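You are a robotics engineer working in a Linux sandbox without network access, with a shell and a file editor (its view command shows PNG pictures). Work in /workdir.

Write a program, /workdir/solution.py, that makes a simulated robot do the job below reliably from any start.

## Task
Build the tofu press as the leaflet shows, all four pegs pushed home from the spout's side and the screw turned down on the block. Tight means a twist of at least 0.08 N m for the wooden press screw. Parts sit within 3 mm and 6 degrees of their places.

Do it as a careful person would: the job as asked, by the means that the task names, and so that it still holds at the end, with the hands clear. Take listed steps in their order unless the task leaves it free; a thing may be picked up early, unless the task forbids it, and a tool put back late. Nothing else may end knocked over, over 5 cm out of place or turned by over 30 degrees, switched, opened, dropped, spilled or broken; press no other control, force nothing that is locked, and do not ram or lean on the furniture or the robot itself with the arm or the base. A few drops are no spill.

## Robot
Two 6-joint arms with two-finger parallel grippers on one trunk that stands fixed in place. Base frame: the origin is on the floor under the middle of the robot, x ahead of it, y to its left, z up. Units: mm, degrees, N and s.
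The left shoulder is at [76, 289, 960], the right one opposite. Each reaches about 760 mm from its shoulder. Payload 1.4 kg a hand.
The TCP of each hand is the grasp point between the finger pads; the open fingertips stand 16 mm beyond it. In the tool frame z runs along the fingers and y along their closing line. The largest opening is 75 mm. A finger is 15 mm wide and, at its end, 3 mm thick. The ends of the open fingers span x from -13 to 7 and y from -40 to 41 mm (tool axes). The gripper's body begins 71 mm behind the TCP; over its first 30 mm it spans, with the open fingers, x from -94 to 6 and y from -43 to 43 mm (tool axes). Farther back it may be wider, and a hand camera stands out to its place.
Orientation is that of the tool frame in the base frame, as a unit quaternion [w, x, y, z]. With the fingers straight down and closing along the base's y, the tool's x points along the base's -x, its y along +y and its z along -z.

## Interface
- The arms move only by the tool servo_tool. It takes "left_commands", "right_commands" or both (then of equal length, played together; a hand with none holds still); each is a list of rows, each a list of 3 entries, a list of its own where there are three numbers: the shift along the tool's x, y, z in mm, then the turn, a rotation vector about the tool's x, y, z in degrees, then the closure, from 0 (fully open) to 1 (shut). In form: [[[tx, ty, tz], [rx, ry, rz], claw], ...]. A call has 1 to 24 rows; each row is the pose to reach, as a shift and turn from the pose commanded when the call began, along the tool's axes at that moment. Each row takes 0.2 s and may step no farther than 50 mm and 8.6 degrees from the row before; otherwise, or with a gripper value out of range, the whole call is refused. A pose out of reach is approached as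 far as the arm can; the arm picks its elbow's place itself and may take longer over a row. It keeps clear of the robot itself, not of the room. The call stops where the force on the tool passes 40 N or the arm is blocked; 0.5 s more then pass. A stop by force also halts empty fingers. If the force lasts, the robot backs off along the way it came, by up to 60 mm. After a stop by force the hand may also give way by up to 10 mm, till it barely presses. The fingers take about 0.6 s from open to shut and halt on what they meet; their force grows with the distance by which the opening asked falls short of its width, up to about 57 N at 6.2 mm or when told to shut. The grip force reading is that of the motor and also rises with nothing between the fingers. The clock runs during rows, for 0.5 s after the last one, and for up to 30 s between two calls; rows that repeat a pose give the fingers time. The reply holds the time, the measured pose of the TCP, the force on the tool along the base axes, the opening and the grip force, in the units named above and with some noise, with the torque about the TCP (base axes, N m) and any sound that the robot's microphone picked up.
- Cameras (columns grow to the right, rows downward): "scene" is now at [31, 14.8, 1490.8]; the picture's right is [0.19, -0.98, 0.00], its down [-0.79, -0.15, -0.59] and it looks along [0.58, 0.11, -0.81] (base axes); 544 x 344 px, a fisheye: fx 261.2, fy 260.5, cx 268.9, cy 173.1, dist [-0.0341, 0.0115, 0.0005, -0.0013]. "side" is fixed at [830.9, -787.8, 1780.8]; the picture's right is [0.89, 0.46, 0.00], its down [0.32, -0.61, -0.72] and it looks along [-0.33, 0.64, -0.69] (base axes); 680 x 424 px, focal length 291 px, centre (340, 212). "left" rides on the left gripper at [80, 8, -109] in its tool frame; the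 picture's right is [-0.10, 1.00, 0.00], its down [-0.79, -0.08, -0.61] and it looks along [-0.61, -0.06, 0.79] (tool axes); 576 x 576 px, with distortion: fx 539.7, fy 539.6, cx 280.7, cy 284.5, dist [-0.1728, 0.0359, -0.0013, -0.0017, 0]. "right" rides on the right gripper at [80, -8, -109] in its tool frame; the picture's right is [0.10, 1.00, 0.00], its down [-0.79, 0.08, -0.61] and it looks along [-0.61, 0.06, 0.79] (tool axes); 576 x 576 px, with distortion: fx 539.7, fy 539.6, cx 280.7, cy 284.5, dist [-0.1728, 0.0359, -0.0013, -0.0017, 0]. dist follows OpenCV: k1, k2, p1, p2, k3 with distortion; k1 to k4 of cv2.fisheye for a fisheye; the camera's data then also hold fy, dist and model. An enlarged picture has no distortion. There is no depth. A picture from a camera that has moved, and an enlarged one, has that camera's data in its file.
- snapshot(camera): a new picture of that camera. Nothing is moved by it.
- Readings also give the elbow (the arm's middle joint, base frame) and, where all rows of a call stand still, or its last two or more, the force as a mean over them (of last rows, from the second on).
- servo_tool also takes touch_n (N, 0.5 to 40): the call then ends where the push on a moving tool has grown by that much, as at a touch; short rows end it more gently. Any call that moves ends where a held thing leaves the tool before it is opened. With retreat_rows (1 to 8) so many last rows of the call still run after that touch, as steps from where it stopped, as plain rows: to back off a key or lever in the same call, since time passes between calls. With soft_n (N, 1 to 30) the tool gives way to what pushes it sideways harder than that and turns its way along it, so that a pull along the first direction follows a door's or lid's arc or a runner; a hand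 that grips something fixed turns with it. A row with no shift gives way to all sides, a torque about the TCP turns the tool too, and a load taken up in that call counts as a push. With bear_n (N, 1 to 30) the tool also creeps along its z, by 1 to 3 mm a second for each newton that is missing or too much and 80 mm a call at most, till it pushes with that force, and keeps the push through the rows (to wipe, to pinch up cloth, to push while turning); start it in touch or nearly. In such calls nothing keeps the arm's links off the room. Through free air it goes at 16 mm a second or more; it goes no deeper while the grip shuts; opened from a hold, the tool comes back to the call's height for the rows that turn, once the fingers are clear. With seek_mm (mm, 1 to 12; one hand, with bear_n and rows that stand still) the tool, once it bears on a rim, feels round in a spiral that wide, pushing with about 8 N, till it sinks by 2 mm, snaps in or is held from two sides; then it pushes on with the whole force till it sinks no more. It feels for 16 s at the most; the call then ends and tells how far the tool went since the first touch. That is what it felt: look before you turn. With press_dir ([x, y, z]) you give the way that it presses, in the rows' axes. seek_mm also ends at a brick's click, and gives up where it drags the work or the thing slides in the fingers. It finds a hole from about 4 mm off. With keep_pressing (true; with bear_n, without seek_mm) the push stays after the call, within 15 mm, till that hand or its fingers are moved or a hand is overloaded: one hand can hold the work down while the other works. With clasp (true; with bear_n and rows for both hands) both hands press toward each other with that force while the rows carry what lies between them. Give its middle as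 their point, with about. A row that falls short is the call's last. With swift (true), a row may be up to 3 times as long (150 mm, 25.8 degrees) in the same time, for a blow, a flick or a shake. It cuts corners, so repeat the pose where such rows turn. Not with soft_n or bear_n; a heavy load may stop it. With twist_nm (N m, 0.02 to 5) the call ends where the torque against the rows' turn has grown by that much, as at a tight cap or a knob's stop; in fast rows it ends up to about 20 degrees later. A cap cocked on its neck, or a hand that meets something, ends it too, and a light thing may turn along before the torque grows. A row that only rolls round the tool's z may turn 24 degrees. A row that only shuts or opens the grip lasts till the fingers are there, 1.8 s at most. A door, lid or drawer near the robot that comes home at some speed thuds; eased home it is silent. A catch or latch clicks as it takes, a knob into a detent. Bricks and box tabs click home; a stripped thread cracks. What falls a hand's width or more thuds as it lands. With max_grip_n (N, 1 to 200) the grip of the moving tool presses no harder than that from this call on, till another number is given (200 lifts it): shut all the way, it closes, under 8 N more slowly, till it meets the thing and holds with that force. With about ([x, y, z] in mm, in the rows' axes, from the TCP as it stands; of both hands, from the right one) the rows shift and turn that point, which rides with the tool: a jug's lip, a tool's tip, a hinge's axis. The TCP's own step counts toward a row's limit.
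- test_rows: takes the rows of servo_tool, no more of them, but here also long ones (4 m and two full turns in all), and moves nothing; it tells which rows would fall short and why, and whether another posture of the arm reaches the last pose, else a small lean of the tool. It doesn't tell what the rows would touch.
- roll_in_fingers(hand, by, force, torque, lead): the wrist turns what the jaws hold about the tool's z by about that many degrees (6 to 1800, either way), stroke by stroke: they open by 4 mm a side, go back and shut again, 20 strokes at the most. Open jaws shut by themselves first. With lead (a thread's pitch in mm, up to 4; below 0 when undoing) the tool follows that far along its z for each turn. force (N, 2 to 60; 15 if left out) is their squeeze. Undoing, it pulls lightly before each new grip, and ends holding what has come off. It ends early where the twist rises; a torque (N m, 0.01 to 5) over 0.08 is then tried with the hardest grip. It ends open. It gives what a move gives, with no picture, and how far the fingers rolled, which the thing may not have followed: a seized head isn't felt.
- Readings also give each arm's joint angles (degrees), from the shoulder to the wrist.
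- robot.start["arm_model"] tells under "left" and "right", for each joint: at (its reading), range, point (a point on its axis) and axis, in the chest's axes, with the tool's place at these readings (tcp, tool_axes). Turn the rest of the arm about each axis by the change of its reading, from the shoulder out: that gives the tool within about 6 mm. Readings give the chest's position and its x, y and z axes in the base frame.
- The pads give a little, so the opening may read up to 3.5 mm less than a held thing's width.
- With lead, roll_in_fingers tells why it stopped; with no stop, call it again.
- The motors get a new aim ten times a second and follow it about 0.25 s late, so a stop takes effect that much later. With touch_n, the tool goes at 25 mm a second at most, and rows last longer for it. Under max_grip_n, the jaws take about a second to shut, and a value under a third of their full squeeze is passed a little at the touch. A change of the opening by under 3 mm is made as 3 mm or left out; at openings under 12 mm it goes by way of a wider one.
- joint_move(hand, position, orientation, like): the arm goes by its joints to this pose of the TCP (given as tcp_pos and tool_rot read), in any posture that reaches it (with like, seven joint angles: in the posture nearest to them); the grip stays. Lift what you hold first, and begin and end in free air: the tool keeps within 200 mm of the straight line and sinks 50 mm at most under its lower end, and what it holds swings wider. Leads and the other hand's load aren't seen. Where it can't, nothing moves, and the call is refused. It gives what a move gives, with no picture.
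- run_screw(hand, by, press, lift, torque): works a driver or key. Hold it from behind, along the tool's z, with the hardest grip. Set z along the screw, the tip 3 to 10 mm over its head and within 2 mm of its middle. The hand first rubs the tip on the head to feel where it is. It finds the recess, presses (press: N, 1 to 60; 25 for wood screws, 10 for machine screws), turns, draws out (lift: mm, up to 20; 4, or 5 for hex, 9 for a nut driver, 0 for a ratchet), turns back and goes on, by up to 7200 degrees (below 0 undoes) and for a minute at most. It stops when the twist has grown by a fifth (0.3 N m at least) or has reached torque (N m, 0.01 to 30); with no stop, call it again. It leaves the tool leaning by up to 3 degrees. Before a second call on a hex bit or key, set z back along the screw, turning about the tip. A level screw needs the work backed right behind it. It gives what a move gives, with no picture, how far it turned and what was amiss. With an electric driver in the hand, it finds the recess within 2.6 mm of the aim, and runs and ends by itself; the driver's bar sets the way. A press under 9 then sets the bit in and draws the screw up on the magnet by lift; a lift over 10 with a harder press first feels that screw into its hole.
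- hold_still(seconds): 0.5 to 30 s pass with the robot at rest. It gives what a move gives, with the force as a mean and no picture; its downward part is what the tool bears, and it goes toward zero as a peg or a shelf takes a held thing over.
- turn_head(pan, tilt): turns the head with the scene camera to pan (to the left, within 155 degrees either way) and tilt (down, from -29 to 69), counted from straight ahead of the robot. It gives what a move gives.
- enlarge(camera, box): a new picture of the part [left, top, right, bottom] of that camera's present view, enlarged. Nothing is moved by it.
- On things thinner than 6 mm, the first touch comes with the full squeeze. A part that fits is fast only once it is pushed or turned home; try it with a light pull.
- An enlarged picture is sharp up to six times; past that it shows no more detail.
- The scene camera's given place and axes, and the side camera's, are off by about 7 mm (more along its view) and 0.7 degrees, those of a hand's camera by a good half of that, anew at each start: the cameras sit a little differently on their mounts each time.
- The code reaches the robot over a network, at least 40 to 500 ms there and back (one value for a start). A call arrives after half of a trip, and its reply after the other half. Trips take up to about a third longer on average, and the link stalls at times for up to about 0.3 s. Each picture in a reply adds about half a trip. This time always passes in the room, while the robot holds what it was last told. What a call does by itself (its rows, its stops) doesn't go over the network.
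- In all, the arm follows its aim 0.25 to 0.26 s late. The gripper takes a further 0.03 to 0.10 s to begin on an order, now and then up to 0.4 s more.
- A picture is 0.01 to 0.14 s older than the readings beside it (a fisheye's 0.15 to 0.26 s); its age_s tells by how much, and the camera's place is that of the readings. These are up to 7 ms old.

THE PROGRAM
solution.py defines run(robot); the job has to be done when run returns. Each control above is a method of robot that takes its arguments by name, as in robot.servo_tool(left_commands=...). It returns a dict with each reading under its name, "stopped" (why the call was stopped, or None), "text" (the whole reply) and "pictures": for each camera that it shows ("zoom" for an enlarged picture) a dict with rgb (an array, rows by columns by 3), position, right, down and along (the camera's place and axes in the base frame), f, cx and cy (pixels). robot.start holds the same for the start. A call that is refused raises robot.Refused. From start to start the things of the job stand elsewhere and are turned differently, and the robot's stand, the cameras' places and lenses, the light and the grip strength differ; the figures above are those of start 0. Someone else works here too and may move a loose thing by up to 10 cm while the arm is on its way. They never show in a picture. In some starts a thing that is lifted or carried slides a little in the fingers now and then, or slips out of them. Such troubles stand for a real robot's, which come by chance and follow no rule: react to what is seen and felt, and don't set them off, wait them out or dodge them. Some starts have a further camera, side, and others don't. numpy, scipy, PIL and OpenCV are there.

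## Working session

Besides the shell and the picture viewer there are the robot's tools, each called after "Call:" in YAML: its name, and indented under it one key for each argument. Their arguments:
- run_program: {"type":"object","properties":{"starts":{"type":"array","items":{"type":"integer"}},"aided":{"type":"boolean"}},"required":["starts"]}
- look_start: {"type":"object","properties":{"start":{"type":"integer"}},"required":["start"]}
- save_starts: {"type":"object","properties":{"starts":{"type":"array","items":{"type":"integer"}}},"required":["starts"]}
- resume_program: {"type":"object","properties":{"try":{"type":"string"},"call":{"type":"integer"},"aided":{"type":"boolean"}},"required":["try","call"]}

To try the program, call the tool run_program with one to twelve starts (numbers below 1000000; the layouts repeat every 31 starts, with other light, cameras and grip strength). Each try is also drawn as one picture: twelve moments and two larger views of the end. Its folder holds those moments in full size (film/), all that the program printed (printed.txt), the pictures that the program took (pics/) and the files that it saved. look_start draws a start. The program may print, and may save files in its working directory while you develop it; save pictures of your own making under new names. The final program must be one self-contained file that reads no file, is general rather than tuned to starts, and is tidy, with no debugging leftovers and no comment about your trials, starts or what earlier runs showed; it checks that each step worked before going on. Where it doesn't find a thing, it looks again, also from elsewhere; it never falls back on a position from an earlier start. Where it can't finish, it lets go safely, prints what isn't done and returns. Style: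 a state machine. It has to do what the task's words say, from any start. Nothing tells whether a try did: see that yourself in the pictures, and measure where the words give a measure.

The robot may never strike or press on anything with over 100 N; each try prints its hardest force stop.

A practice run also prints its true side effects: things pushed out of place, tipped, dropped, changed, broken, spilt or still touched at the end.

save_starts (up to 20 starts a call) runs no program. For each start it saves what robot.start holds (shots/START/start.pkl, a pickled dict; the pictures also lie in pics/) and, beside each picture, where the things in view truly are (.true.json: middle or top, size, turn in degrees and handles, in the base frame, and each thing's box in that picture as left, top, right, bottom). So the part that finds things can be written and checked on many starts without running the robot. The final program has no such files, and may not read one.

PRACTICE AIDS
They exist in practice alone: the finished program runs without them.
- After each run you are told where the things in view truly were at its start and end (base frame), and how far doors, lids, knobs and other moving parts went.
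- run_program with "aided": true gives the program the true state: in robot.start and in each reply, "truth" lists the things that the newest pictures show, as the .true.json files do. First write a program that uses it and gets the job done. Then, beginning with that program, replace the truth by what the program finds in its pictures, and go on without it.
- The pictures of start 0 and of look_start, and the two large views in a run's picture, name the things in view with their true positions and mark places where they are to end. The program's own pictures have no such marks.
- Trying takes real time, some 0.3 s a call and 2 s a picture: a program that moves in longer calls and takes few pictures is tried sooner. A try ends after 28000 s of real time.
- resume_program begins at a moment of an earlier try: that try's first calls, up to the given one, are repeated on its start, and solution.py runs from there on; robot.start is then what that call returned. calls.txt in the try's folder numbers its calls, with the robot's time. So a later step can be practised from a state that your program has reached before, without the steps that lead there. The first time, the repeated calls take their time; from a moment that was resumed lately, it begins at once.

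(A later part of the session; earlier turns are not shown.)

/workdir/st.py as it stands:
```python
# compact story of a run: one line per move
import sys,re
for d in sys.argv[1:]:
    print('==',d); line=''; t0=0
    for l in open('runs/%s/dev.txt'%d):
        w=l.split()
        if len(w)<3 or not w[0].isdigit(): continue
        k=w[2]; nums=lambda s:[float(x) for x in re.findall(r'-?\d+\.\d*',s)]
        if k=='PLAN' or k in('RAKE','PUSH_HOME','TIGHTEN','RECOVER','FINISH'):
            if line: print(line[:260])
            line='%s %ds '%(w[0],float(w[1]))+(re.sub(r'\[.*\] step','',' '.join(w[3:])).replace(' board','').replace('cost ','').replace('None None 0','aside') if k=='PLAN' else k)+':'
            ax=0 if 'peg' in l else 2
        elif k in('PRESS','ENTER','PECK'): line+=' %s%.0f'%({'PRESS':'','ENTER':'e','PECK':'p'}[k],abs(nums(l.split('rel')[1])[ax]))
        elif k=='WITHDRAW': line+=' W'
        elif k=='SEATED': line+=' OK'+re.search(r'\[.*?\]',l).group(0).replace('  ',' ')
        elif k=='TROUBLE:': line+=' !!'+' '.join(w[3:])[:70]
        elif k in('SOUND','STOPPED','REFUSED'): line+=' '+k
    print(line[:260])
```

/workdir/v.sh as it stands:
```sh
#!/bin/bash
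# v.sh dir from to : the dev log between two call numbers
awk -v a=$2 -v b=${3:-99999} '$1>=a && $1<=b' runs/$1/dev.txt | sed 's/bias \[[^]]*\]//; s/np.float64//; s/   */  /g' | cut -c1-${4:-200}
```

```bash
cd /workdir && for s in 33 38 39 41 43 45; do python st.py 016_start$s | grep -vE "TIGHTEN: *$|RAKE: *$|aside: *$|PUSH_HOME: *$" | sed 's/ OK\[.*\]/ OK/; s/([-0-9, ]*) //' | awk '{$2="";printf "%s | ", $0}' | sed 's/  */ /g' ; echo; done
```

```text
== | 56 base left 1.9 w49 aside: !!the base is not where it was expected | 61 RECOVER: | 82 long left 1.3 w17 0 0: e7 4 4 3 4 3 OK | 114 long left 1.3 w17 1 0: e1 0 OK | 157 end left 3.1 w12 2 0: e55 42 36 36 35 36 35 W e58 48 28 25 12 12 12 11 11 10 W e55 48 30 31 25 13 12 12 11 11 10 W e54 42 32 32 31 31 30 30 25 16 12 13 12 11 10 W !!the end board does not go in | 259 RECOVER: | 268 RECOVER: !!no long board is found | 278 RECOVER: !!the long board is out of reach | 284 RECOVER: !!the long board is out of reach | 290 RECOVER: !!the long board is out of reach | 
== | 75 long left 0.9 w12 0 0: e4 0 OK | 101 long left 1.3 w17 1 0: e0 1 OK | 124 end left 0.2 w12 2 0: e51 39 20 5 5 6 5 4 2 OK | 159 end left 0.2 w12 3 0: e52 41 19 0 OK | 203 grate right 4.8 w14 4 0: e52 44 24 4 1 OK | 229 lid right 0.1 w20 5 0: e38 32 15 0 OK | 255 block left 1.3 w45 6 0: e4 1 OK | 281 upright right 4.0 w34 7 0: e31 23 4 0 OK | 317 upright right 3.4 w34 8 0: e41 40 34 24 6 0 OK | 381 peg left 4.8 w16 9 0: e50 49 51 50 W e51 50 52 51 W e51 51 52 51 W e52 52 53 52 W !!the peg does not go in | 451 RECOVER: | 460 RECOVER: | 469 peg left 4.9 w16 9 0: e51 50 52 51 W e52 52 53 52 W e52 52 53 52 W e52 52 53 52 W !!the peg does not go in | 539 RECOVER: | 548 RECOVER: | 557 peg left 6.4 w16 9 0: e51 50 52 51 W e51 51 53 52 W e52 52 53 52 W e53 52 54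 52 W !!the peg does not go in | 632 RECOVER: | 641 RECOVER: | 650 peg left 6.4 w16 9 0: e51 50 52 51 W e52 51 52 52 W e52 52 53 52 W e52 52 53 52 W !!the peg does not go in | 723 RECOVER: | 732 RECOVER: | 741 peg left 7.9 w16 9 0: e52 51 53 52 W e52 52 53 52 W e53 53 54 53 W e53 53 54 53 W !!the peg does not go in | 817 RECOVER: | 826 RECOVER: | 835 peg left 7.9 w16 9 0: e51 51 52 51 W e52 51 52 52 W e52 51 53 52 W e53 52 53 53 W !!the peg does not go in | 
== | 75 long left 1.3 w17 0 0: e0 1 OK | 98 long left 1.3 w17 1 0: e0 1 OK | 123 end left 0.2 w12 2 0: e53 40 22 2 1 OK | 151 end left 0.2 w12 3 0: e52 40 21 0 OK !!the grate is out of reach | 177 RECOVER: !!the grate is out of reach | 186 RECOVER: !!the grate is out of reach | 192 RECOVER: !!the grate is out of reach | 198 RECOVER: !!the grate is out of reach | 204 RECOVER: !!the grate is out of reach | 
== | 55 long left 1.3 w17 0 0: e0 1 OK | 78 long left 1.3 w17 1 0: e1 1 OK | 103 end left 4.1 w12 2 0: e56 45 28 28 27 26 24 21 23 19 16 17 9 10 12 8 1 OK | 154 end left 0.2 w12 3 0: e52 40 29 29 29 29 30 30 29 30 20 7 1 OK | 194 grate right 3.7 w14 4 0: e51 45 29 21 0 OK | 224 lid right 0.1 w20 5 0: e35 26 8 0 OK | 248 block right 4.3 w45 6 0: e3 0 OK | 273 upright right 4.0 w34 7 0: e31 19 0 OK | 313 upright right 3.4 w34 8 0: e34 24 6 0 OK | 359 peg left 6.1 w16 9 0: e49 48 50 49 W e50 50 50 49 W e50 50 50 49 W e50 50 50 49 W !!the peg does not go in | 436 RECOVER: | 445 RECOVER: | 454 peg left 6.3 w16 9 0: !!the peg is not where it was expected | 463 RECOVER: | 471 RECOVER: | 480 peg left 7.9 w16 9 0: e50 50 50 50 W e51 51 38 30 15 15 3 2 1 OK | 549 peg left 4.0 w16 10 12: e42 30 21 9 OK | 587 beam right 2.0 w42 11 0: e43 35 16 0 OK | 614 peg left 3.5 w16 12 12: e34 23 1 OK | 639 peg left 2.5 w16 13 0: e32 21 1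 OK | 674 screw left 4.2 w57 14 0: e11 0 OK | 
== | 76 long left 1.3 w17 0 0: e0 0 OK | 101 long left 1.3 w17 1 0: e0 0 OK | 125 end left 0.2 w12 2 0: e52 40 23 4 0 OK | 151 end left 0.2 w12 3 0: e54 44 23 4 1 OK | 177 grate right 4.9 w14 4 0: e52 36 11 1 OK | 202 lid right 0.1 w20 5 0: e34 23 3 0 OK | 229 block left 1.3 w45 6 0: e8 2 OK | 255 upright right 4.1 w34 7 0: e33 23 4 0 OK | 289 upright right 3.4 w34 8 0: e33 21 2 OK | 330 peg left 4.6 w16 9 0: e49 48 50 48 W e49 49 50 49 W e50 49 50 49 W e49 48 50 48 W !!the peg does not go in | 398 RECOVER: | 407 RECOVER: | 432 peg left 4.6 w16 9 0: e50 49 52 50 W e51 51 53 51 W e52 52 53 52 W e52 52 54 52 W !!the peg does not go in | 500 RECOVER: | 509 RECOVER: | 518 peg left 9.3 w16 9 28: e45 34 20 OK | 557 peg left 3.9 w16 10 12: e44 34 22 11 OK | 596 beam right 2.0 w42 11 0: e40 30 13 0 OK | 623 peg left 3.0 w16 12 0: e34 25 6 6 OK | 650 peg left 2.4 w16 13 0: e34 25 8 4 OK | 678 screw right 5.1 w57 14 0: e8 3 OK | 845 FINISH: | 
== | 72 long left 1.3 w17 0 0: e1 1 OK | 97 long left 1.3 w17 1 0: e1 0 OK | 125 end left 1.6 w12 2 0: e55 46 30 29 30 25 15 2 2 OK | 160 end left 0.2 w12 3 0: e53 43 24 4 1 OK | 186 grate right 3.7 w14 4 0: e52 44 26 4 0 OK | 213 lid right 0.1 w20 5 0: e38 27 9 1 OK | 241 block left 1.3 w45 6 0: e3 1 OK | 268 upright right 3.9 w34 7 0: STOPPED SOUND !!the right arm was stopped: stopped in row 6 (right hand): the held thi | 281 RECOVER: | 290 upright right 3.7 w34 7 0: e33 25 7 0 OK | 325 upright right 3.4 w34 8 0: STOPPED !!the right arm was stopped: stopped in row 6 (right hand): the held thi | 338 RECOVER: | 347 upright right 3.4 w34 8 0: !!the upright is not where it was expected | 350 RECOVER: | 359 upright right 4.9 w34 8 0: e39 37 37 23 10 2 OK | 426 peg left 5.2 w16 9 0: e50 50 51 50 W e52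 51 52 51 W e53 52 53 52 W e53 53 53 53 W !!the peg does not go in | 498 RECOVER: | 507 RECOVER: | 516 peg left 8.0 w16 9 28: e47 46 46 46 46 46 W e44 35 31 24 OK | 574 peg left 4.1 w16 10 12: e50 49 39 32 14 OK | 613 beam right 1.9 w42 11 0: e43 31 15 0 OK | 640 peg left 3.5 w16 12 12: e33 22 0 OK | 680 peg left 2.0 w16 13 0: e36 34 24 15 4 OK | 710 screw right 3.9 w57 14 0: e13 6 5 OK | 
```

```bash
cd /workdir && ./v.sh 016_start38 381 418 190; ls runs/016_start38/ov | awk -F. '$1>=385 && $1<=420' | tr '\n' ' '
```

```text
 381  716.9  look left 0.2s left:67 screw:70 peg:75 peg:70 peg:82 peg:58 hand [-0.3 -0.3 -0.2][ 0.1  0.  -0.1] | 
 381  716.9 CHOOSE
 381  716.9 PLAN peg left cost 4.8 w16 [310.3 523.8 755.5] [ 0.8 -0.  -0.6] step 9 (1, 1) 0
 381  716.9 FETCH
 382  721.5  move l 13 err [-1.7 -0.4 -0.8] [-0.3  0.2  0.3]  F [ 0.6 -0.3 -0.5]  w 36.0
 383  721.5  look left 0.5s left:55 screw:54 peg:64 peg:62 peg:65 peg:51 hand [-1.4 -1.1 -1.9][-0.1  0.1 -0. ] | 
 384  724.5  move l 6 err [ 0.8  0.3 -0.2] [ 0.1  0.  -0.2]  F [-0.6  0.7  0.5]  w 36.0
 385  724.5  look left 0.5s left:49 screw:61 peg:67 peg:58 peg:45 hand [-0.9  0.8 -0.4][0.  0.  0.1] | 
 386  726.8  move l 3 err [ 0.2 -0.4 -0.4] [ 0.  -0.  -0.2]  F [ 0.1 -0.1 -0.1]  w 36.0
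 387  728.0  jaws (0,) -> 15.8 hand [-0.4  0.4 -0. ][-0.1  0.2  0.1]
 388  729.9  move l 5 err [1.9 2.9 0.7] [ 0.4 -0.4  0.1]  F [ 0.9 -0.2  0.7]  w 15.8
 389  729.9  look left 0.5s left:53 screw:56 peg:69 peg:48 peg:47 hand [-0.6 -0.3 -0.4][-0.1  0.1 -0. ] | 
 389  729.9 FIT
 391  741.5  move l 41 err [-2.1 -3.2  4.2] [-0.7  0.1 -0. ]  F [ 0.9 -2.4 -0.1]  w 15.8
 392  741.5  look left 0.2s right:74 base:81 uprig:98 long:76 end:79 block:64 peg:72 hand [-2.6 -3.  1.2][-0.4 -0.3 -0.3] | 
 393  744.0  move l 5 err [0.  0.2 0.9] [-0.2  0.  -0.1]  F [ 0.9  0.4 -0.5]  w 15.8
 394  744.0  look left 0.3s right:74 base:80 uprig:85 long:75 end:77 block:53 peg:71 hand [-0.1 -0.2 -0.1][-0.1 -0.1 -0. ] | 
 395  744.0  look head 0.1s right:81 base:75 uprig:84 lid:85 long:90 long:90 end:85 block:61  | 
 395  744.0  OBSERVE rel [-53.7  0.2  0.9] [-0.3  0.  -0.1] tips [-53.7  0.  0.9]
 395  744.0  ALIGN rel [-53.7  0.2  0.9] [-0.3  0.  -0.1] tips [-53.7  0.  0.9]
 396  746.9  move l 4 err [-6.1  0.8  0.3] [ 0.7  0.7 -0.6]  F [-1.7  0.7 -1.2]  w 15.8
 396  746.9  ENTER rel [-50.  0.8  0.4] [ 0.7  0.7 -0.6] tips [-50.  0.1  -0.4]
 397  748.2  move l 2 err [-8.4  1.5 -0.4] [ 1.2  0.7 -0.8] push [ 0. -0. -0.]  F [-4.5  3.  1.5]  w 15.8
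 397  748.2  PRESS rel [-49.4  1.6  -0.3] [ 1.1  0.7 -0.8] tips [-49.4  0.6  -1.1]
 398  748.2  look left 0.1s right:75 base:80 uprig:92 long:77 end:77 peg:72 hand [-1.4 -1.5  0.9][-0.  0.1 -0.2] | 
 399  748.2  look head 0.2s right:84 base:84 uprig:84 lid:86 long:91 long:87 end:81 block:61  | 
 399  748.2  OBSERVE rel [-51.3  -0.1  0.6] [ 1.2  0.8 -1. ] tips [-51.3  -1.3  -0.3]
 401  756.4  move l 27 err [-3.9 -0.8 -1.6] [ 0.3  0.2 -0.4] push [ 1.6 -0.  -0. ]  F [-3.9  3.6  0.5]  w 15.8
 401  756.4  PRESS rel [-50.7  0.3  -1.8] [ 0.3  0.3 -0.2] tips [-50.7  0.  -2.1]
 403  763.7  move l 28 err [-2.2  1.  -2.1] [ 0.3  0.5 -0.3] push [ 2.6 -0.  -0. ]  F [-5.1  2.9  1. ]  w 15.8
 403  763.7  PRESS rel [-49.8  1.2  -2.1] [ 0.3  0.5 -0.3] tips [-49.8  0.8  -2.7]
 404  763.7  look left 0.2s right:76 base:83 uprig:87 long:77 end:77 block:65 peg:69 hand [-1.3 -1.1  0.4][-0.  0.1 -0.2] | 
 405  763.7  look head 0.2s right:82 base:84 uprig:84 lid:85 long:91 long:89 end:83 block:63  | 
 405  763.7  OBSERVE rel [-51.6  0.  -1.6] [ 0.3  0.7 -0.6] tips [-51.6  -0.6  -2.4]
 406  766.0  move l 1 err [-1.6 -0.7 -3.1] [ 0.  0.8 -0.5]  F [-0.2 -0.7 -0.2]  w 15.8
 406  766.0  WITHDRAW rel [-54.4  -0.4  -3.1] [ 0.  0.8 -0.4] tips [-54.4  -0.9  -4.1]
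 407  767.3  move l 1 err [-0.3  1.3 -2.7] [0.2 0.3 0.2]  F [ 0.  -0.1 -0.7]  w 15.8
 408  767.3  look left 0.2s right:73 base:84 uprig:91 long:76 end:75 block:62 peg:71 hand [1.8 1.1 0.3][-0.  -0.  0.1] | 
 409  767.3  look head 0.2s right:84 base:77 uprig:84 lid:86 long:91 long:85 end:81 block:65  | 
 409  767.3  OBSERVE rel [-52.3  2.7  -2.4] [0.2 0.3 0.4] tips [-52.3  3.2  -2.7]
 410  769.8  move l 2 err [ 0.6 -0.5 -0.6] [-0.1 -0.2 -0.2]  F [-0.9 -2.1 -0.6]  w 15.8
 410  769.8  ALIGN rel [-53.8  -0.9  -0.6] [-0.1 -0.2 -0.2] tips [-53.8  -1.2  -0.4]
 411  771.6  move l 4 err [-6.4  0.7 -1.1] [ 0.8  0.4 -0.5]  F [-1.1  2.9 -0.9]  w 15.8
 411  771.6  ENTER rel [-50.7  0.4  -1.1] [ 0.8  0.4 -0.6] tips [-50.7  -0.3  -1.5]
 412  772.9  move l 2 err [-8.3  0.2 -1.5] [ 1.3  1.2 -0.8] push [ 0. -0. -0.]  F [-3.1 -0.9  1.4]  w 15.8
 412  772.9  PRESS rel [-50.3  0.1  -1.4] [ 1.3  1.2 -0.9] tips [-50.4  -0.9  -2.8]
 413  772.9  look left 0.2s right:76 base:82 uprig:81 long:79 end:79 peg:69 hand [-1.1 -1.2  0.1][-0.  0.1 -0.2] | 
 414  772.9  look head 0.2s right:83 base:82 uprig:84 lid:86 long:91 long:90 end:84 block:63  | 
 414  772.9  OBSERVE rel [-51.8  -1.3  -1.3] [ 1.3  1.2 -1.1] tips [-51.8  -2.6  -2.8]
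 416  781.2  move l 27 err [-3.6  0.1 -1.1] [ 0.7 -0.1 -0.2] push [ 1.6 -0.  0. ]  F [-2.8  3.2 -0.3]  w 15.8
 416  781.2  PRESS rel [-51.7  0.7  -1.2] [ 0.7 -0.1 -0.1] tips [-51.7  0.5  -1.1]
 418  788.5  move l 28 err [-2.1  1.5 -1. ] [ 0.2  0.6 -0.4] push [ 2.6 -0.  0. ]  F [-5.  3.  0.]  w 15.8
 418  788.5  PRESS rel [-50.8  1.6  -0.9] [ 0.2  0.6 -0.4] tips [-50.8  1.1  -1.7]
0385.jpg 0389.jpg 0392.jpg 0394.jpg 0395.jpg 0398.jpg 0399.jpg 0404.jpg 0405.jpg 0408.jpg 0409.jpg 0413.jpg 0414.jpg 0419.jpg 0420.jpg 
```

```bash
cd /workdir; ls; wc -l src/*; cat src/10_geometry.py src/20_parts.py
```

```text
a1.py
a2.py
a3.py
a4.py
a5.py
a6.py
a7.py
a8.py
b1.py
b2.py
body2.pkl
bp.py
build.sh
c1.py
dbg.py
dev.sh
devprog.py
e_a.py
e_b.py
e_c.py
e_d.py
ed.py
f1.py
f2.py
fake.py
fing.pkl
ft.sh
fv.py
kin0.py
lg.py
m1.py
mkw.py
mont.py
mounts.pkl
mv.py
o1.txt
o2.txt
ov.py
p1.py
pics
pk2png.py
prog.py
q1.py
q2.pkl
q2.py
q3.py
q4.py
q5.py
rp.py
runs
s1.py
s2.py
sh.py
shots
smoke.py
solution.py
src
src_bak1
src_bak2
st.py
start0
t1.py
t2.py
t3.py
t4.py
t5.py
t6.py
tr.py
v.sh
v1.py
v2.py
v3.py
worlds
xl.py
   239 src/10_geometry.py
   168 src/20_parts.py
   359 src/30_belief.py
   279 src/40_arm.py
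   173 src/50_survey.py
   256 src/55_world.py
   382 src/60_plan.py
   341 src/70_skills.py
   192 src/80_machine.py
    22 src/e1.py
    48 src/e2.py
    68 src/e3.py
    36 src/e4.py
    38 src/e5.py
    39 src/e6.py
    21 src/e7.py
    25 src/x_base.py
   136 src/x_dev.py
    31 src/x_kin.py
    12 src/x_log.py
    21 src/x_y.py
  2886 total
import collections
import functools
import itertools

import cv2
import numpy as np
from scipy.spatial.transform import Rotation

cv2.setNumThreads(1)
EYE = np.eye(3)
EX, EY, EZ = EYE


# ---------------------------------------------------------------- rigid motions

def vec(*values):
    return np.array(values, float)


def unit(v):
    return v / np.maximum(np.linalg.norm(v, axis=-1, keepdims=True), 1e-9)


def turn(v):
    """Rotation matrix of a rotation vector in degrees."""
    return cv2.Rodrigues(np.radians(np.asarray(v, float)))[0]


def turn_of(R):
    """Rotation vector, in degrees, of a rotation matrix."""
    return np.degrees(Rotation.from_matrix(R[..., :3, :3]).as_rotvec())


def frame(p=(0, 0, 0), R=EYE):
    T = np.eye(4)
    T[:3, :3], T[:3, 3] = R, p
    return T


def inverse(T):
    return frame(-T[:3, :3].T @ T[:3, 3], T[:3, :3].T)


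def carry(T, points):
    return points @ T[:3, :3].T + T[:3, 3]


def shifted(T, v):
    return frame(T[:3, 3] + v, T[:3, :3])


def turned(T, v, pivot=None):
    pivot = T[:3, 3] if pivot is None else pivot
    R = turn(v)
    return frame(pivot + R @ (T[:3, 3] - pivot), R @ T[:3, :3])


def gap(a, b):
    """Shift and turn that lead from pose a to pose b."""
    return b[:3, 3] - a[:3, 3], turn_of(b[:3, :3] @ a[:3, :3].T)


def between(a, b, share):
    shift, rot = gap(a, b)
    return shifted(turned(a, rot * share), shift * share)


def skew(v):
    return np.array([[0, -v[2], v[1]], [v[2], 0, -v[0]], [-v[1], v[0], 0.0]])


def heading(v):
    return np.degrees(np.arctan2(v[1], v[0]))


def length(v):
    return float(np.linalg.norm(v))


# ---------------------------------------------------------------- shapes

def box(x, y, z):
    """Corners of a box; a single number stands for a span about zero."""
    return np.array([(-s, s) if np.isscalar(s) else sorted(s) for s in (x, y, z)], float).T


class Shape:
    """Boxes less cut-out boxes, with round rods and the rims of drilled holes.

    A rod is (axis, start point, length, radius at the start, radius at the end);
    a rim is (axis, centre, radius, sign of the face's normal).
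    """
    STEP = 1.5

    def __init__(self, tint, add=(), cut=(), rods=(), rims=(), rounding=0.0):
        self.tint, self.rods, self.rounding = tint, rods, rounding
        self.boxes = np.zeros((0, 2, 3))
        rows = self._carve(np.array(add), np.array(cut).reshape(-1, 2, 3)) if add else []
        for axis, centre, radius, sign in rims:
            rows.append(self._circle(axis, centre, radius, sign, -1))
        self.hull = list(self.boxes)
        for axis, start, size, r0, r1 in rods:
            end = start + EYE[axis] * size
            for point, radius, sign in ((start, r0, -1), (end, r1, 1)):
                if not any(a == axis and length(s + EYE[a] * n * (sign < 0) - point) < 0.1
                           and abs((q1 if sign < 0 else q0) - radius) < 0.1 for a, s, n, q0, q1 in rods):
                    rows.append(self._circle(axis, point, radius, sign, 1))
            side = (1 - EYE[axis]) * max(r0, r1)
            self.hull.append(np.array([start - side, end + side]))
        self.hull = np.array(self.hull)
        self.lo, self.hi = self.hull[:, 0].min(0), self.hull[:, 1].max(0)
        self.corners = np.array(list(itertools.product(*zip(self.lo, self.hi))))
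        self.edges = np.vstack(rows)

    @staticmethod
    def _rows(points, tangent, first, second, convex):
        """Edge samples: point, tangent, both faces' normals, convexity, running number."""
        rows = np.zeros((len(points), 14))
        rows[:, 0:3], rows[:, 3:6], rows[:, 6:9], rows[:, 9:12] = points, tangent, first, second
        rows[:, 12], rows[:, 13] = convex, np.arange(len(points))
        return rows

    def _circle(self, axis, centre, radius, sign, outward):
        angle = np.linspace(0, 2 * np.pi, int(2 * np.pi * radius / self.STEP), endpoint=False)[:, None]
        radial = np.cos(angle) * EYE[(axis + 1) % 3] + np.sin(angle) * EYE[(axis + 2) % 3]
        return self._rows(centre + radius * radial, np.cross(EYE[axis], radial), sign * EYE[axis], outward * radial, 1)

    def _carve(self, add, cut):
        grid = [np.unique(np.concatenate([add[:, :, a].ravel(), cut[:, :, a].ravel()])) for a in range(3)]
        middles = np.stack(np.meshgrid(*[(g[1:] + g[:-1]) / 2 for g in grid], indexing="ij"), -1)[..., None, :]
        full = (((middles > add[:, 0]) & (middles < add[:, 1])).all(-1).any(-1)
                & ~((middles > cut[:, 0]) & (middles < cut[:, 1])).all(-1).any(-1))
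        todo, boxes = full.copy(), []
        while todo.any():
            lo = np.argwhere(todo)[0]
            hi = lo + 1
            for a in (1, 0, 2):
                for end, step in ((hi, 1), (lo, -1)):
                    while 0 <= end[a] + step <= full.shape[a]:
                        end[a] += step
                        if not full[tuple(map(slice, lo, hi))].all():
                            end[a] -= step
                            break
            todo[tuple(map(slice, lo, hi))] = False
            boxes.append([[grid[a][end[a]] for a in range(3)] for end in (lo, hi)])
        self.boxes = np.array(boxes)
        rows, padded = [], np.pad(full, 1)
        for a in range(3):
            b, c = (a + 1) % 3, (a + 2) % 3
            cells = padded.transpose(a, b, c)[1:-1]
            for j, k in itertools.product(range(len(grid[b])), range(len(grid[c]))):
                around = cells[:, j:j + 2, k:k + 2].reshape(-1, 4)
                for code, run in itertools.groupby(range(len(around)), lambda i: tuple(around[i])):
                    run = list(run)
                    if sum(code) not in (1, 3):
                        continue
                    convex = sum(code) == 1
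                    odd, sign = code.index(convex), -1 if convex else 1
                    along = np.arange(grid[a][run[0]] + 1 + self.rounding,
                                      grid[a][run[-1] + 1] - 0.99 - self.rounding, self.STEP)
                    points = along[:, None] * EYE[a] + grid[b][j] * EYE[b] + grid[c][k] * EYE[c]
                    rows.append(self._rows(points, EYE[a], sign * (odd // 2 * 2 - 1) * EYE[b],
                                           sign * (odd % 2 * 2 - 1) * EYE[c], convex))
        return rows

    def outline(self, eye):
        """Edge samples that face an eye given in the shape's frame; column 12 then marks outline edges."""
        rows = self.edges
        sight = unit(eye - rows[:, :3])
        first, second = (sight * rows[:, 6:9]).sum(1), (sight * rows[:, 9:12]).sum(1)
        convex = rows[:, 12] > 0
        crease = np.minimum(first, second) > 0.06
        keep = np.where(convex, np.maximum(first, second) > 0.06, crease)
        if self.rounding:
            keep &= ~crease
        rows = rows[keep]
        rows[:, 12] = ~crease[keep]
        if self.rounding:
            soft = np.flatnonzero((np.abs(rows[:, 3:6]).max(1) == 1) & (np.abs(rows[:, :2]).max(1) >= self.boxes[0, 1, 0]))
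            corner, normal = rows[soft, 6:9] + rows[soft, 9:12], unit(np.cross(rows[soft, 3:6], eye - rows[soft, :3]))
            normal *= np.sign((normal * corner).sum(1, keepdims=True))
            rows[soft, :3] += self.rounding * (normal - corner)
            rows[soft, 6:9] = rows[soft, 9:12] = self.rounding * normal
        parts = [rows]
        for axis, start, size, r0, r1 in self.rods:
            away = (eye - start) * (1 - EYE[axis])
            if length(away) < 1.5 * max(r0, r1):
                continue
            share = np.arange(0.75, size, self.STEP)[:, None] / size
            cosine = (r0 + r1) / 2 / length(away)
            for sign in (-1, 1):
                normal = unit(away) * cosine + sign * np.sqrt(1 - cosine ** 2) * np.cross(EYE[axis], unit(away))
                points = start + share * size * EYE[axis] + (r0 + share * (r1 - r0)) * normal
                parts.append(self._rows(points, unit(size * EYE[axis] + (r1 - r0) * normal), normal, normal, 1))
        return np.vstack(parts)

    def hides(self, eye, points):
        """Which of the points this shape hides from the eye, all in the shape's frame."""
        rays = (points - eye).astype(np.float32)
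        rays[np.abs(rays) < 1e-6] = 1e-6
        hidden = np.zeros(len(points), bool)
        near = np.flatnonzero(pierced(np.array([[self.lo, self.hi]]) - eye, rays))
        rays = rays[near]
        if len(self.boxes):
            hidden[near] = pierced(self.boxes - eye, rays)
        for axis, start, size, r0, r1 in self.rods:
            flat, offset = rays * (1 - EYE[axis]), (eye - start) * (1 - EYE[axis])
            a, b = (flat * flat).sum(1), flat @ offset
            root = b * b - a * (offset @ offset - (min(r0, r1) - 0.2) ** 2)
            spread = np.sqrt(np.maximum(root, 0))
            ends = (start[axis] + vec(0, size)[:, None] - eye[axis]) / rays[:, axis]
            enter, leave = np.maximum((-b - spread) / a, ends.min(0)), np.minimum((-b + spread) / a, ends.max(0))
            hidden[near] |= (root > 0) & (enter < leave) & (enter < 1) & (leave > 0)
        return hidden

    def distance(self, points):
        """Distance of points from the shape's solid, below zero inside."""
        best = np.full(len(points), np.inf)
        for lo, hi in self.boxes:
            best = np.minimum(best, outside(np.maximum(lo - points, points - hi)))
        for axis, start, size, r0, r1 in self.rods:
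            offset = points - start
            radial = np.linalg.norm(offset * (1 - EYE[axis]), axis=1) - max(r0, r1)
            best = np.minimum(best, outside(np.c_[radial, np.maximum(-offset[:, axis], offset[:, axis] - size)]))
        return best


def outside(excess):
    return np.sqrt((np.maximum(excess, 0) ** 2).sum(1)) + np.minimum(excess.max(1), 0)


def pierced(boxes, rays):
    """Which rays from the origin meet one of the boxes before their end."""
    enter, leave = np.float32(0), np.float32(1)
    for a in range(3):
        slope = 1 / rays[:, a, None]
        t0, t1 = slope * boxes[:, 0, a].astype(np.float32), slope * boxes[:, 1, a].astype(np.float32)
        enter, leave = np.maximum(enter, np.minimum(t0, t1)), np.minimum(leave, np.maximum(t0, t1))
    return (enter < leave).any(1)


# ---------------------------------------------------------------- the kit
# Each part's frame has z up as it sits in the finished press, x away from the spout
# and y along the base. A peg's x runs from its head to its tip.

BOTH = (-1, 1)
GROOVE_X, SLOT_Y, SOCKET_Y = 46.0, 71.0, 125.0
BASE_WEIGHT, FEET, PITCH = 11.0, 3.0, 2.0

BASE = Shape(
    "honey",
    add=[box(85, 155, (0, 26)), box((-108, -85), 13, (6, 19))]
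    + [box(20.7, (s * 100.3, s * 149.7), (26, 59)) for s in BOTH],
    cut=[box((s * 39.3, s * 52.7), 95.7, (18, 26)) for s in BOTH]
    + [box(10.7, (s * 107.3, s * 142.7), (18, 59)) for s in BOTH] + [box((-108, 30), 6, (12, 26))],
    rims=[(0, vec(-20.7, s * SOCKET_Y, 43), 4.6, -1) for s in BOTH])
LONG_BOARD = Shape(
    "pale", add=[box(6, 95, (0, 68))], cut=[box(6, (s * 64.3, s * 77.7), (37, 68)) for s in BOTH],
    rims=[(0, vec(6 * s, y, z), 1.7, s) for s in BOTH for y in (-45, -15, 15, 45) for z in (26.3, 46.3)])
END_BOARD = Shape(
    "pale", add=[box(70, 6, (0, 60))], cut=[box((s * 39.3, s * 52.7), 6, (0, 30)) for s in BOTH],
    rims=[(1, vec(x, 6 * s, z), 1.7, s) for s in BOTH for x in (-20, 0, 20) for z in (18.2, 38.2)])
GRATE = Shape("brown", add=[box(39, 64, (0, 16))], cut=[box((s * 7, s * 27), 50, (0, 16)) for s in BOTH])
LID = Shape("pale", add=[box(39, 64, (0, 12)), box(10, 45, (12, 50))],
            rods=[(2, vec(0, 0, 50), 6, 5, 5), (2, vec(0, 0, 56), 3, 5, 3.5)])
BLOCK = Shape("red", rods=[(2, vec(0, 0, 0), 26, 22.6, 22.6)])
UPRIGHT = Shape("brown", add=[box(10, 17, (0, 109)), box(10, 11, (109, 158))],
                rims=[(0, vec(10 * s, 0, z), 4.7, s) for s in BOTH for z in (25, 136)])
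BEAM = Shape("brown", add=[box(21, 150, (0, 22))], cut=[box(10.7, (s * 113.3, s * 136.7), (0, 22)) for s in BOTH],
             rims=[(2, vec(0, 0, 11 + 11 * s), 9.4, s) for s in BOTH])
PEG = Shape("red", rods=[(0, vec(0.5, 0, 0), 19.5, 8.6, 8.6), (0, vec(20, 0, 0), 44, 4.1, 4.1),
                         (0, vec(64, 0, 0), 6, 4.1, 2.7)])
SCREW = Shape("red", add=[box(9, 29, (44, 64))], rounding=3.0,
              rods=[(2, vec(0, 0, 0), 4, 6, 8), (2, vec(0, 0, 4), 40, 8, 8)])

TRAY = ([box(165, 132.5, (0, 7))] + [box((s * 160.5, s * 165), 132.5, (7, 10)) for s in BOTH]
        + [box(165, (s * 128, s * 132.5), (7, 10)) for s in BOTH])
RACKS = [(x, 42.3 + s * 25) for x in (-30, 25) for s in BOTH] + [(x, s * 50 - 3) for x in (80, 135) for s in BOTH]
LEFT_TRAY = Shape(
    "green", add=TRAY + [box((-125, -89), (-105.5, -69.5), (7, 26.3)), box((-98, -88), (-45, 119), (7, 11.1))]
    + [box((x + s * 7.7, x + s * 15), (y - 9, y + 9), (7, 21)) for x, y in RACKS for s in BOTH],
    rims=[(2, vec(-107, -87.4, 26.3), 9.8, 1)])
RIGHT_TRAY = Shape("green", add=TRAY)


def leaflet_room(wings):
    """The room that the leaflet may take up behind the base's first place; beside the base it begins farther back."""
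    return Shape("paper", add=[box((front + 0.2 * z, 320), half, (z, z + 50))
                               for z in range(0, 300, 50) for front, half in ((108, 170), (max(wings, 108), 240))])


class Finger(Shape):
    """A wedge whose pad is the plane y = 0 and which thickens toward one side."""
    PROFILE = np.array([(-52, -92, 24.0), (-42, -69, 20.3), (-31, -49, 15.8), (-10, -27, 7.5), (3, -16, 5.2), (16, -5, 2.6)])
    OUTLINE = np.array([(6.95, 22.87, -48.05), (6.9, 15.34, -29.98), (6.78, 7.61, -11.28), (6.52, 4.52, 6.94),
                        (6.84, 2.6, 16.09), (6.19, 0.03, 15.93), (-4.15, 0.01, 15.92), (-16.35, 0.05, 2.72),
                        (-26.76, 0.72, -8.88), (-43.4, 1.86, -27.2)])

    def __init__(self, side):
        z, back, thick = self.PROFILE.T
        levels = np.linspace(z[0], z[-1], 13)
        add = [box((np.interp(a, z, back), 7), (0, side * np.interp(a, z, thick)), (a, b))
               for a, b in zip(levels, levels[1:])]
        super().__init__("finger", add + [box((-94, 9), (0, side * 25), (-71, z[0]))])
        line, rows = self.OUTLINE * (1, side, 1), []
        for a, b in zip(line, line[1:]):
            share = np.arange(0.75, length(b - a), self.STEP)[:, None] / length(b - a)
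            outward = unit(np.cross(a - vec(80, 0, -109), b - a)) * side
            rows.append(self._rows(a + share * (b - a), unit(b - a), outward, outward, 1))
        self.edges = np.vstack(rows)

    def outline(self, eye):
        return self.edges.copy()


FINGERS = [Finger(side) for side in BOTH]
PALM = Shape("finger", add=[box((-94, 11), 60, (-110, -60))])
CUFF = Shape("finger", rods=[(2, vec(-44, 0, -250), 160, 34, 34)], add=[box((50, 105), 30, (-140, -90))])
LIMB = Shape("finger", rods=[(2, vec(0, 0, -35), 330, 42, 42)])


@functools.lru_cache(64)
def hand_balls(width):
    """Balls (centre and radius, in the tool's frame) that stand for a hand with this opening."""
    z, back, thick = Finger.PROFILE.T
    balls = []
    for level in (14.7, 10, 5, 0, -6, -13, -21, -30, -40):
        rear, radius = np.interp(level, z, back), np.interp(level, z, thick) / 2
        for x in np.linspace(rear + radius, 7 - radius, int((7 - rear) / (5 + radius)) + 2):
            balls += [(x, s * (width / 2 + radius), level, radius) for s in BOTH]
    balls += [(x, s * (width / 2 + 11), -60, 15) for x in (-84, -62, -42, -22, -2) for s in BOTH]
    balls += [(x, y, -84, 18) for x in (-82, -56, -30, -5) for y in (-32, 0, 32)]
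    balls += [(-44, 0, level, 40) for level in (-115, -150, -185, -220)]
    return np.array(balls + [(20, 0, -115, 26), (50, 0, -120, 28), (86, -12, -118, 30), (86, 12, -118, 30)])


class Kind:
    """A shape with its weight, the axes that may be up when it rests, its symmetry and the places to grip it.

    A pinch is (point, closing axis, width); the hand may come to it from any side that the part leaves free.
    """

    def __init__(self, name, shape, ups=(EZ,), spin=(2, 1), weight=0.0, pinches=(), depths=(0, 6, 11), yaws=range(0, 360, 10)):
        self.name, self.shape, self.weight, self.pinches, self.depths = name, shape, weight, pinches, depths
        self.centre = (shape.lo + shape.hi) / 2
        axis, count = spin
        self.turns = np.array([turned(np.eye(4), EYE[axis] * 360 * k / count, self.centre) for k in range(count)])
        self.attitudes = []
        for up, yaw in itertools.product(ups, yaws):
            R = turn(yaw * EZ) @ turn(90 * np.cross(up, EZ) + 180 * EX * (up[2] < 0))
            twins = (R @ self.turns[:, :3, :3])[:, None]
            if not self.attitudes or np.abs(twins - self.attitudes).max((2, 3)).min() > 0.14 * (count > 2) + 1e-3:
                self.attitudes.append(R)
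        self.balls = self._fill(shape)
        self.probes = shape.corners if count < 3 else self.centre + (shape.corners[[0, -1]] - self.centre) * EYE[axis]

    @staticmethod
    def _fill(shape):
        """Balls that stand for the part: large ones inside it, and points along its edges."""
        grid = np.stack(np.meshgrid(*[np.linspace(a + 4, b - 4, int((b - a) / 9) + 2) for a, b in zip(shape.lo, shape.hi)]), -1)
        inner = np.c_[grid.reshape(-1, 3), -shape.distance(grid.reshape(-1, 3))]
        inner, rim = inner[inner[:, 3] > 3], shape.edges[shape.edges[:, 13] % 7 == 0, :3]
        return np.vstack([inner[::len(inner) // 60 + 1], np.c_[rim, np.zeros(len(rim))]])

    def resting(self, R, spot):
        """The pose in which the part rests in this attitude with its middle over a spot."""
        low = ((self.shape.corners - self.centre) @ R[2]).min() - FEET * (self.shape is BASE)
        return frame(spot - low * EZ - R @ self.centre, R)

    def steady(self, R):
        """Whether the part may be left in this attitude."""
        return self.name in ("long board", "end board", "upright", "beam") and R[2, 2] > -0.5 or R[2] @ self.attitudes[0][2] > 0.9

    def grips(self):
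        """Tool poses in the part's frame, with the width and the drawback of each."""
        poses, widths, costs = [], [], []
        for point, axis, width in self.pinches:
            balls = hand_balls(width + 7)
            for sign, angle, depth in itertools.product(BOTH, range(0, 360, 10), self.depths):
                along = turn(EYE[axis] * angle)[:, (axis + 1) % 3]
                T = frame(point - depth * along, np.c_[np.cross(sign * EYE[axis], along), sign * EYE[axis], along])
                if all((self.shape.distance(carry(T, balls[:, :3] - back * EZ)) - balls[:, 3]).min() > 1 for back in (0, 12, 25)):
                    poses.append(T)
                    widths.append(width)
                    costs.append(0.12 * depth + 0.015 * length(point - self.centre) + 5 * (width > 60))
        return np.array(poses), np.array(widths), np.array(costs)


SQUARE = range(-24, 25, 3)
KINDS = [
    Kind("left tray", LEFT_TRAY, yaws=SQUARE),
    Kind("right tray", RIGHT_TRAY, yaws=SQUARE),
    Kind("base", BASE, pinches=[(vec(0, s * SOCKET_Y, 46), 1, 49.4) for s in BOTH], yaws=SQUARE),
    Kind("beam", BEAM, (EZ, EX), (2, 2), 1.7, [(vec(0, y, 12), 0, 42) for y in (0, 25)] + [(vec(0, 25, 11), 2, 22)]),
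    Kind("grate", GRATE, (EZ,), (2, 2), 0.8, [(vec(0, y, 8), 0, 14) for y in (0, 14)] + [(vec(0, 57, 8), 1, 14)]),
    Kind("upright", UPRIGHT, (EX, EY, EZ), (2, 2), 0.6,
         [(vec(0, 0, z), 1, 34) for z in (60, 85)] + [(vec(0, 0, z), 0, 20) for z in (65, 95)]),
    Kind("lid", LID, (EZ,), (2, 2), 1.2, [(vec(0, y, 36), 0, 20) for y in (0, 20)]),
    Kind("long board", LONG_BOARD, (EZ, EX, -EZ), (2, 2), 0.9,
         [(vec(0, 86.35, 55), 1, 17.3), (vec(0, 0, 52), 0, 12), (vec(0, 35, 52), 0, 12), (vec(0, 0, 34), 2, 68)]),
    Kind("end board", END_BOARD, (EZ, EY, -EZ), (2, 2), 0.55,
         [(vec(x, 0, 46), 1, 12) for x in (0, 18)] + [(vec(61.35, 0, 12), 0, 17.3), (vec(0, 0, 30), 2, 60)]),
    Kind("screw", SCREW, (EX, EZ, -EZ), (2, 2), 0.2, [(vec(0, 0, 54), 1, 57), (vec(0, 0, 54), 0, 17)]),
    Kind("block", BLOCK, (EZ,), (2, 18), 0.3, [(vec(0, 0, 14), 0, 45.2)]),
    Kind("peg", PEG, (EZ, EX), (0, 24), 0.05, [(vec(11, 0, 0), 1, 16)], (11, 13.5))]
KIND = {kind.name: kind for kind in KINDS}
```

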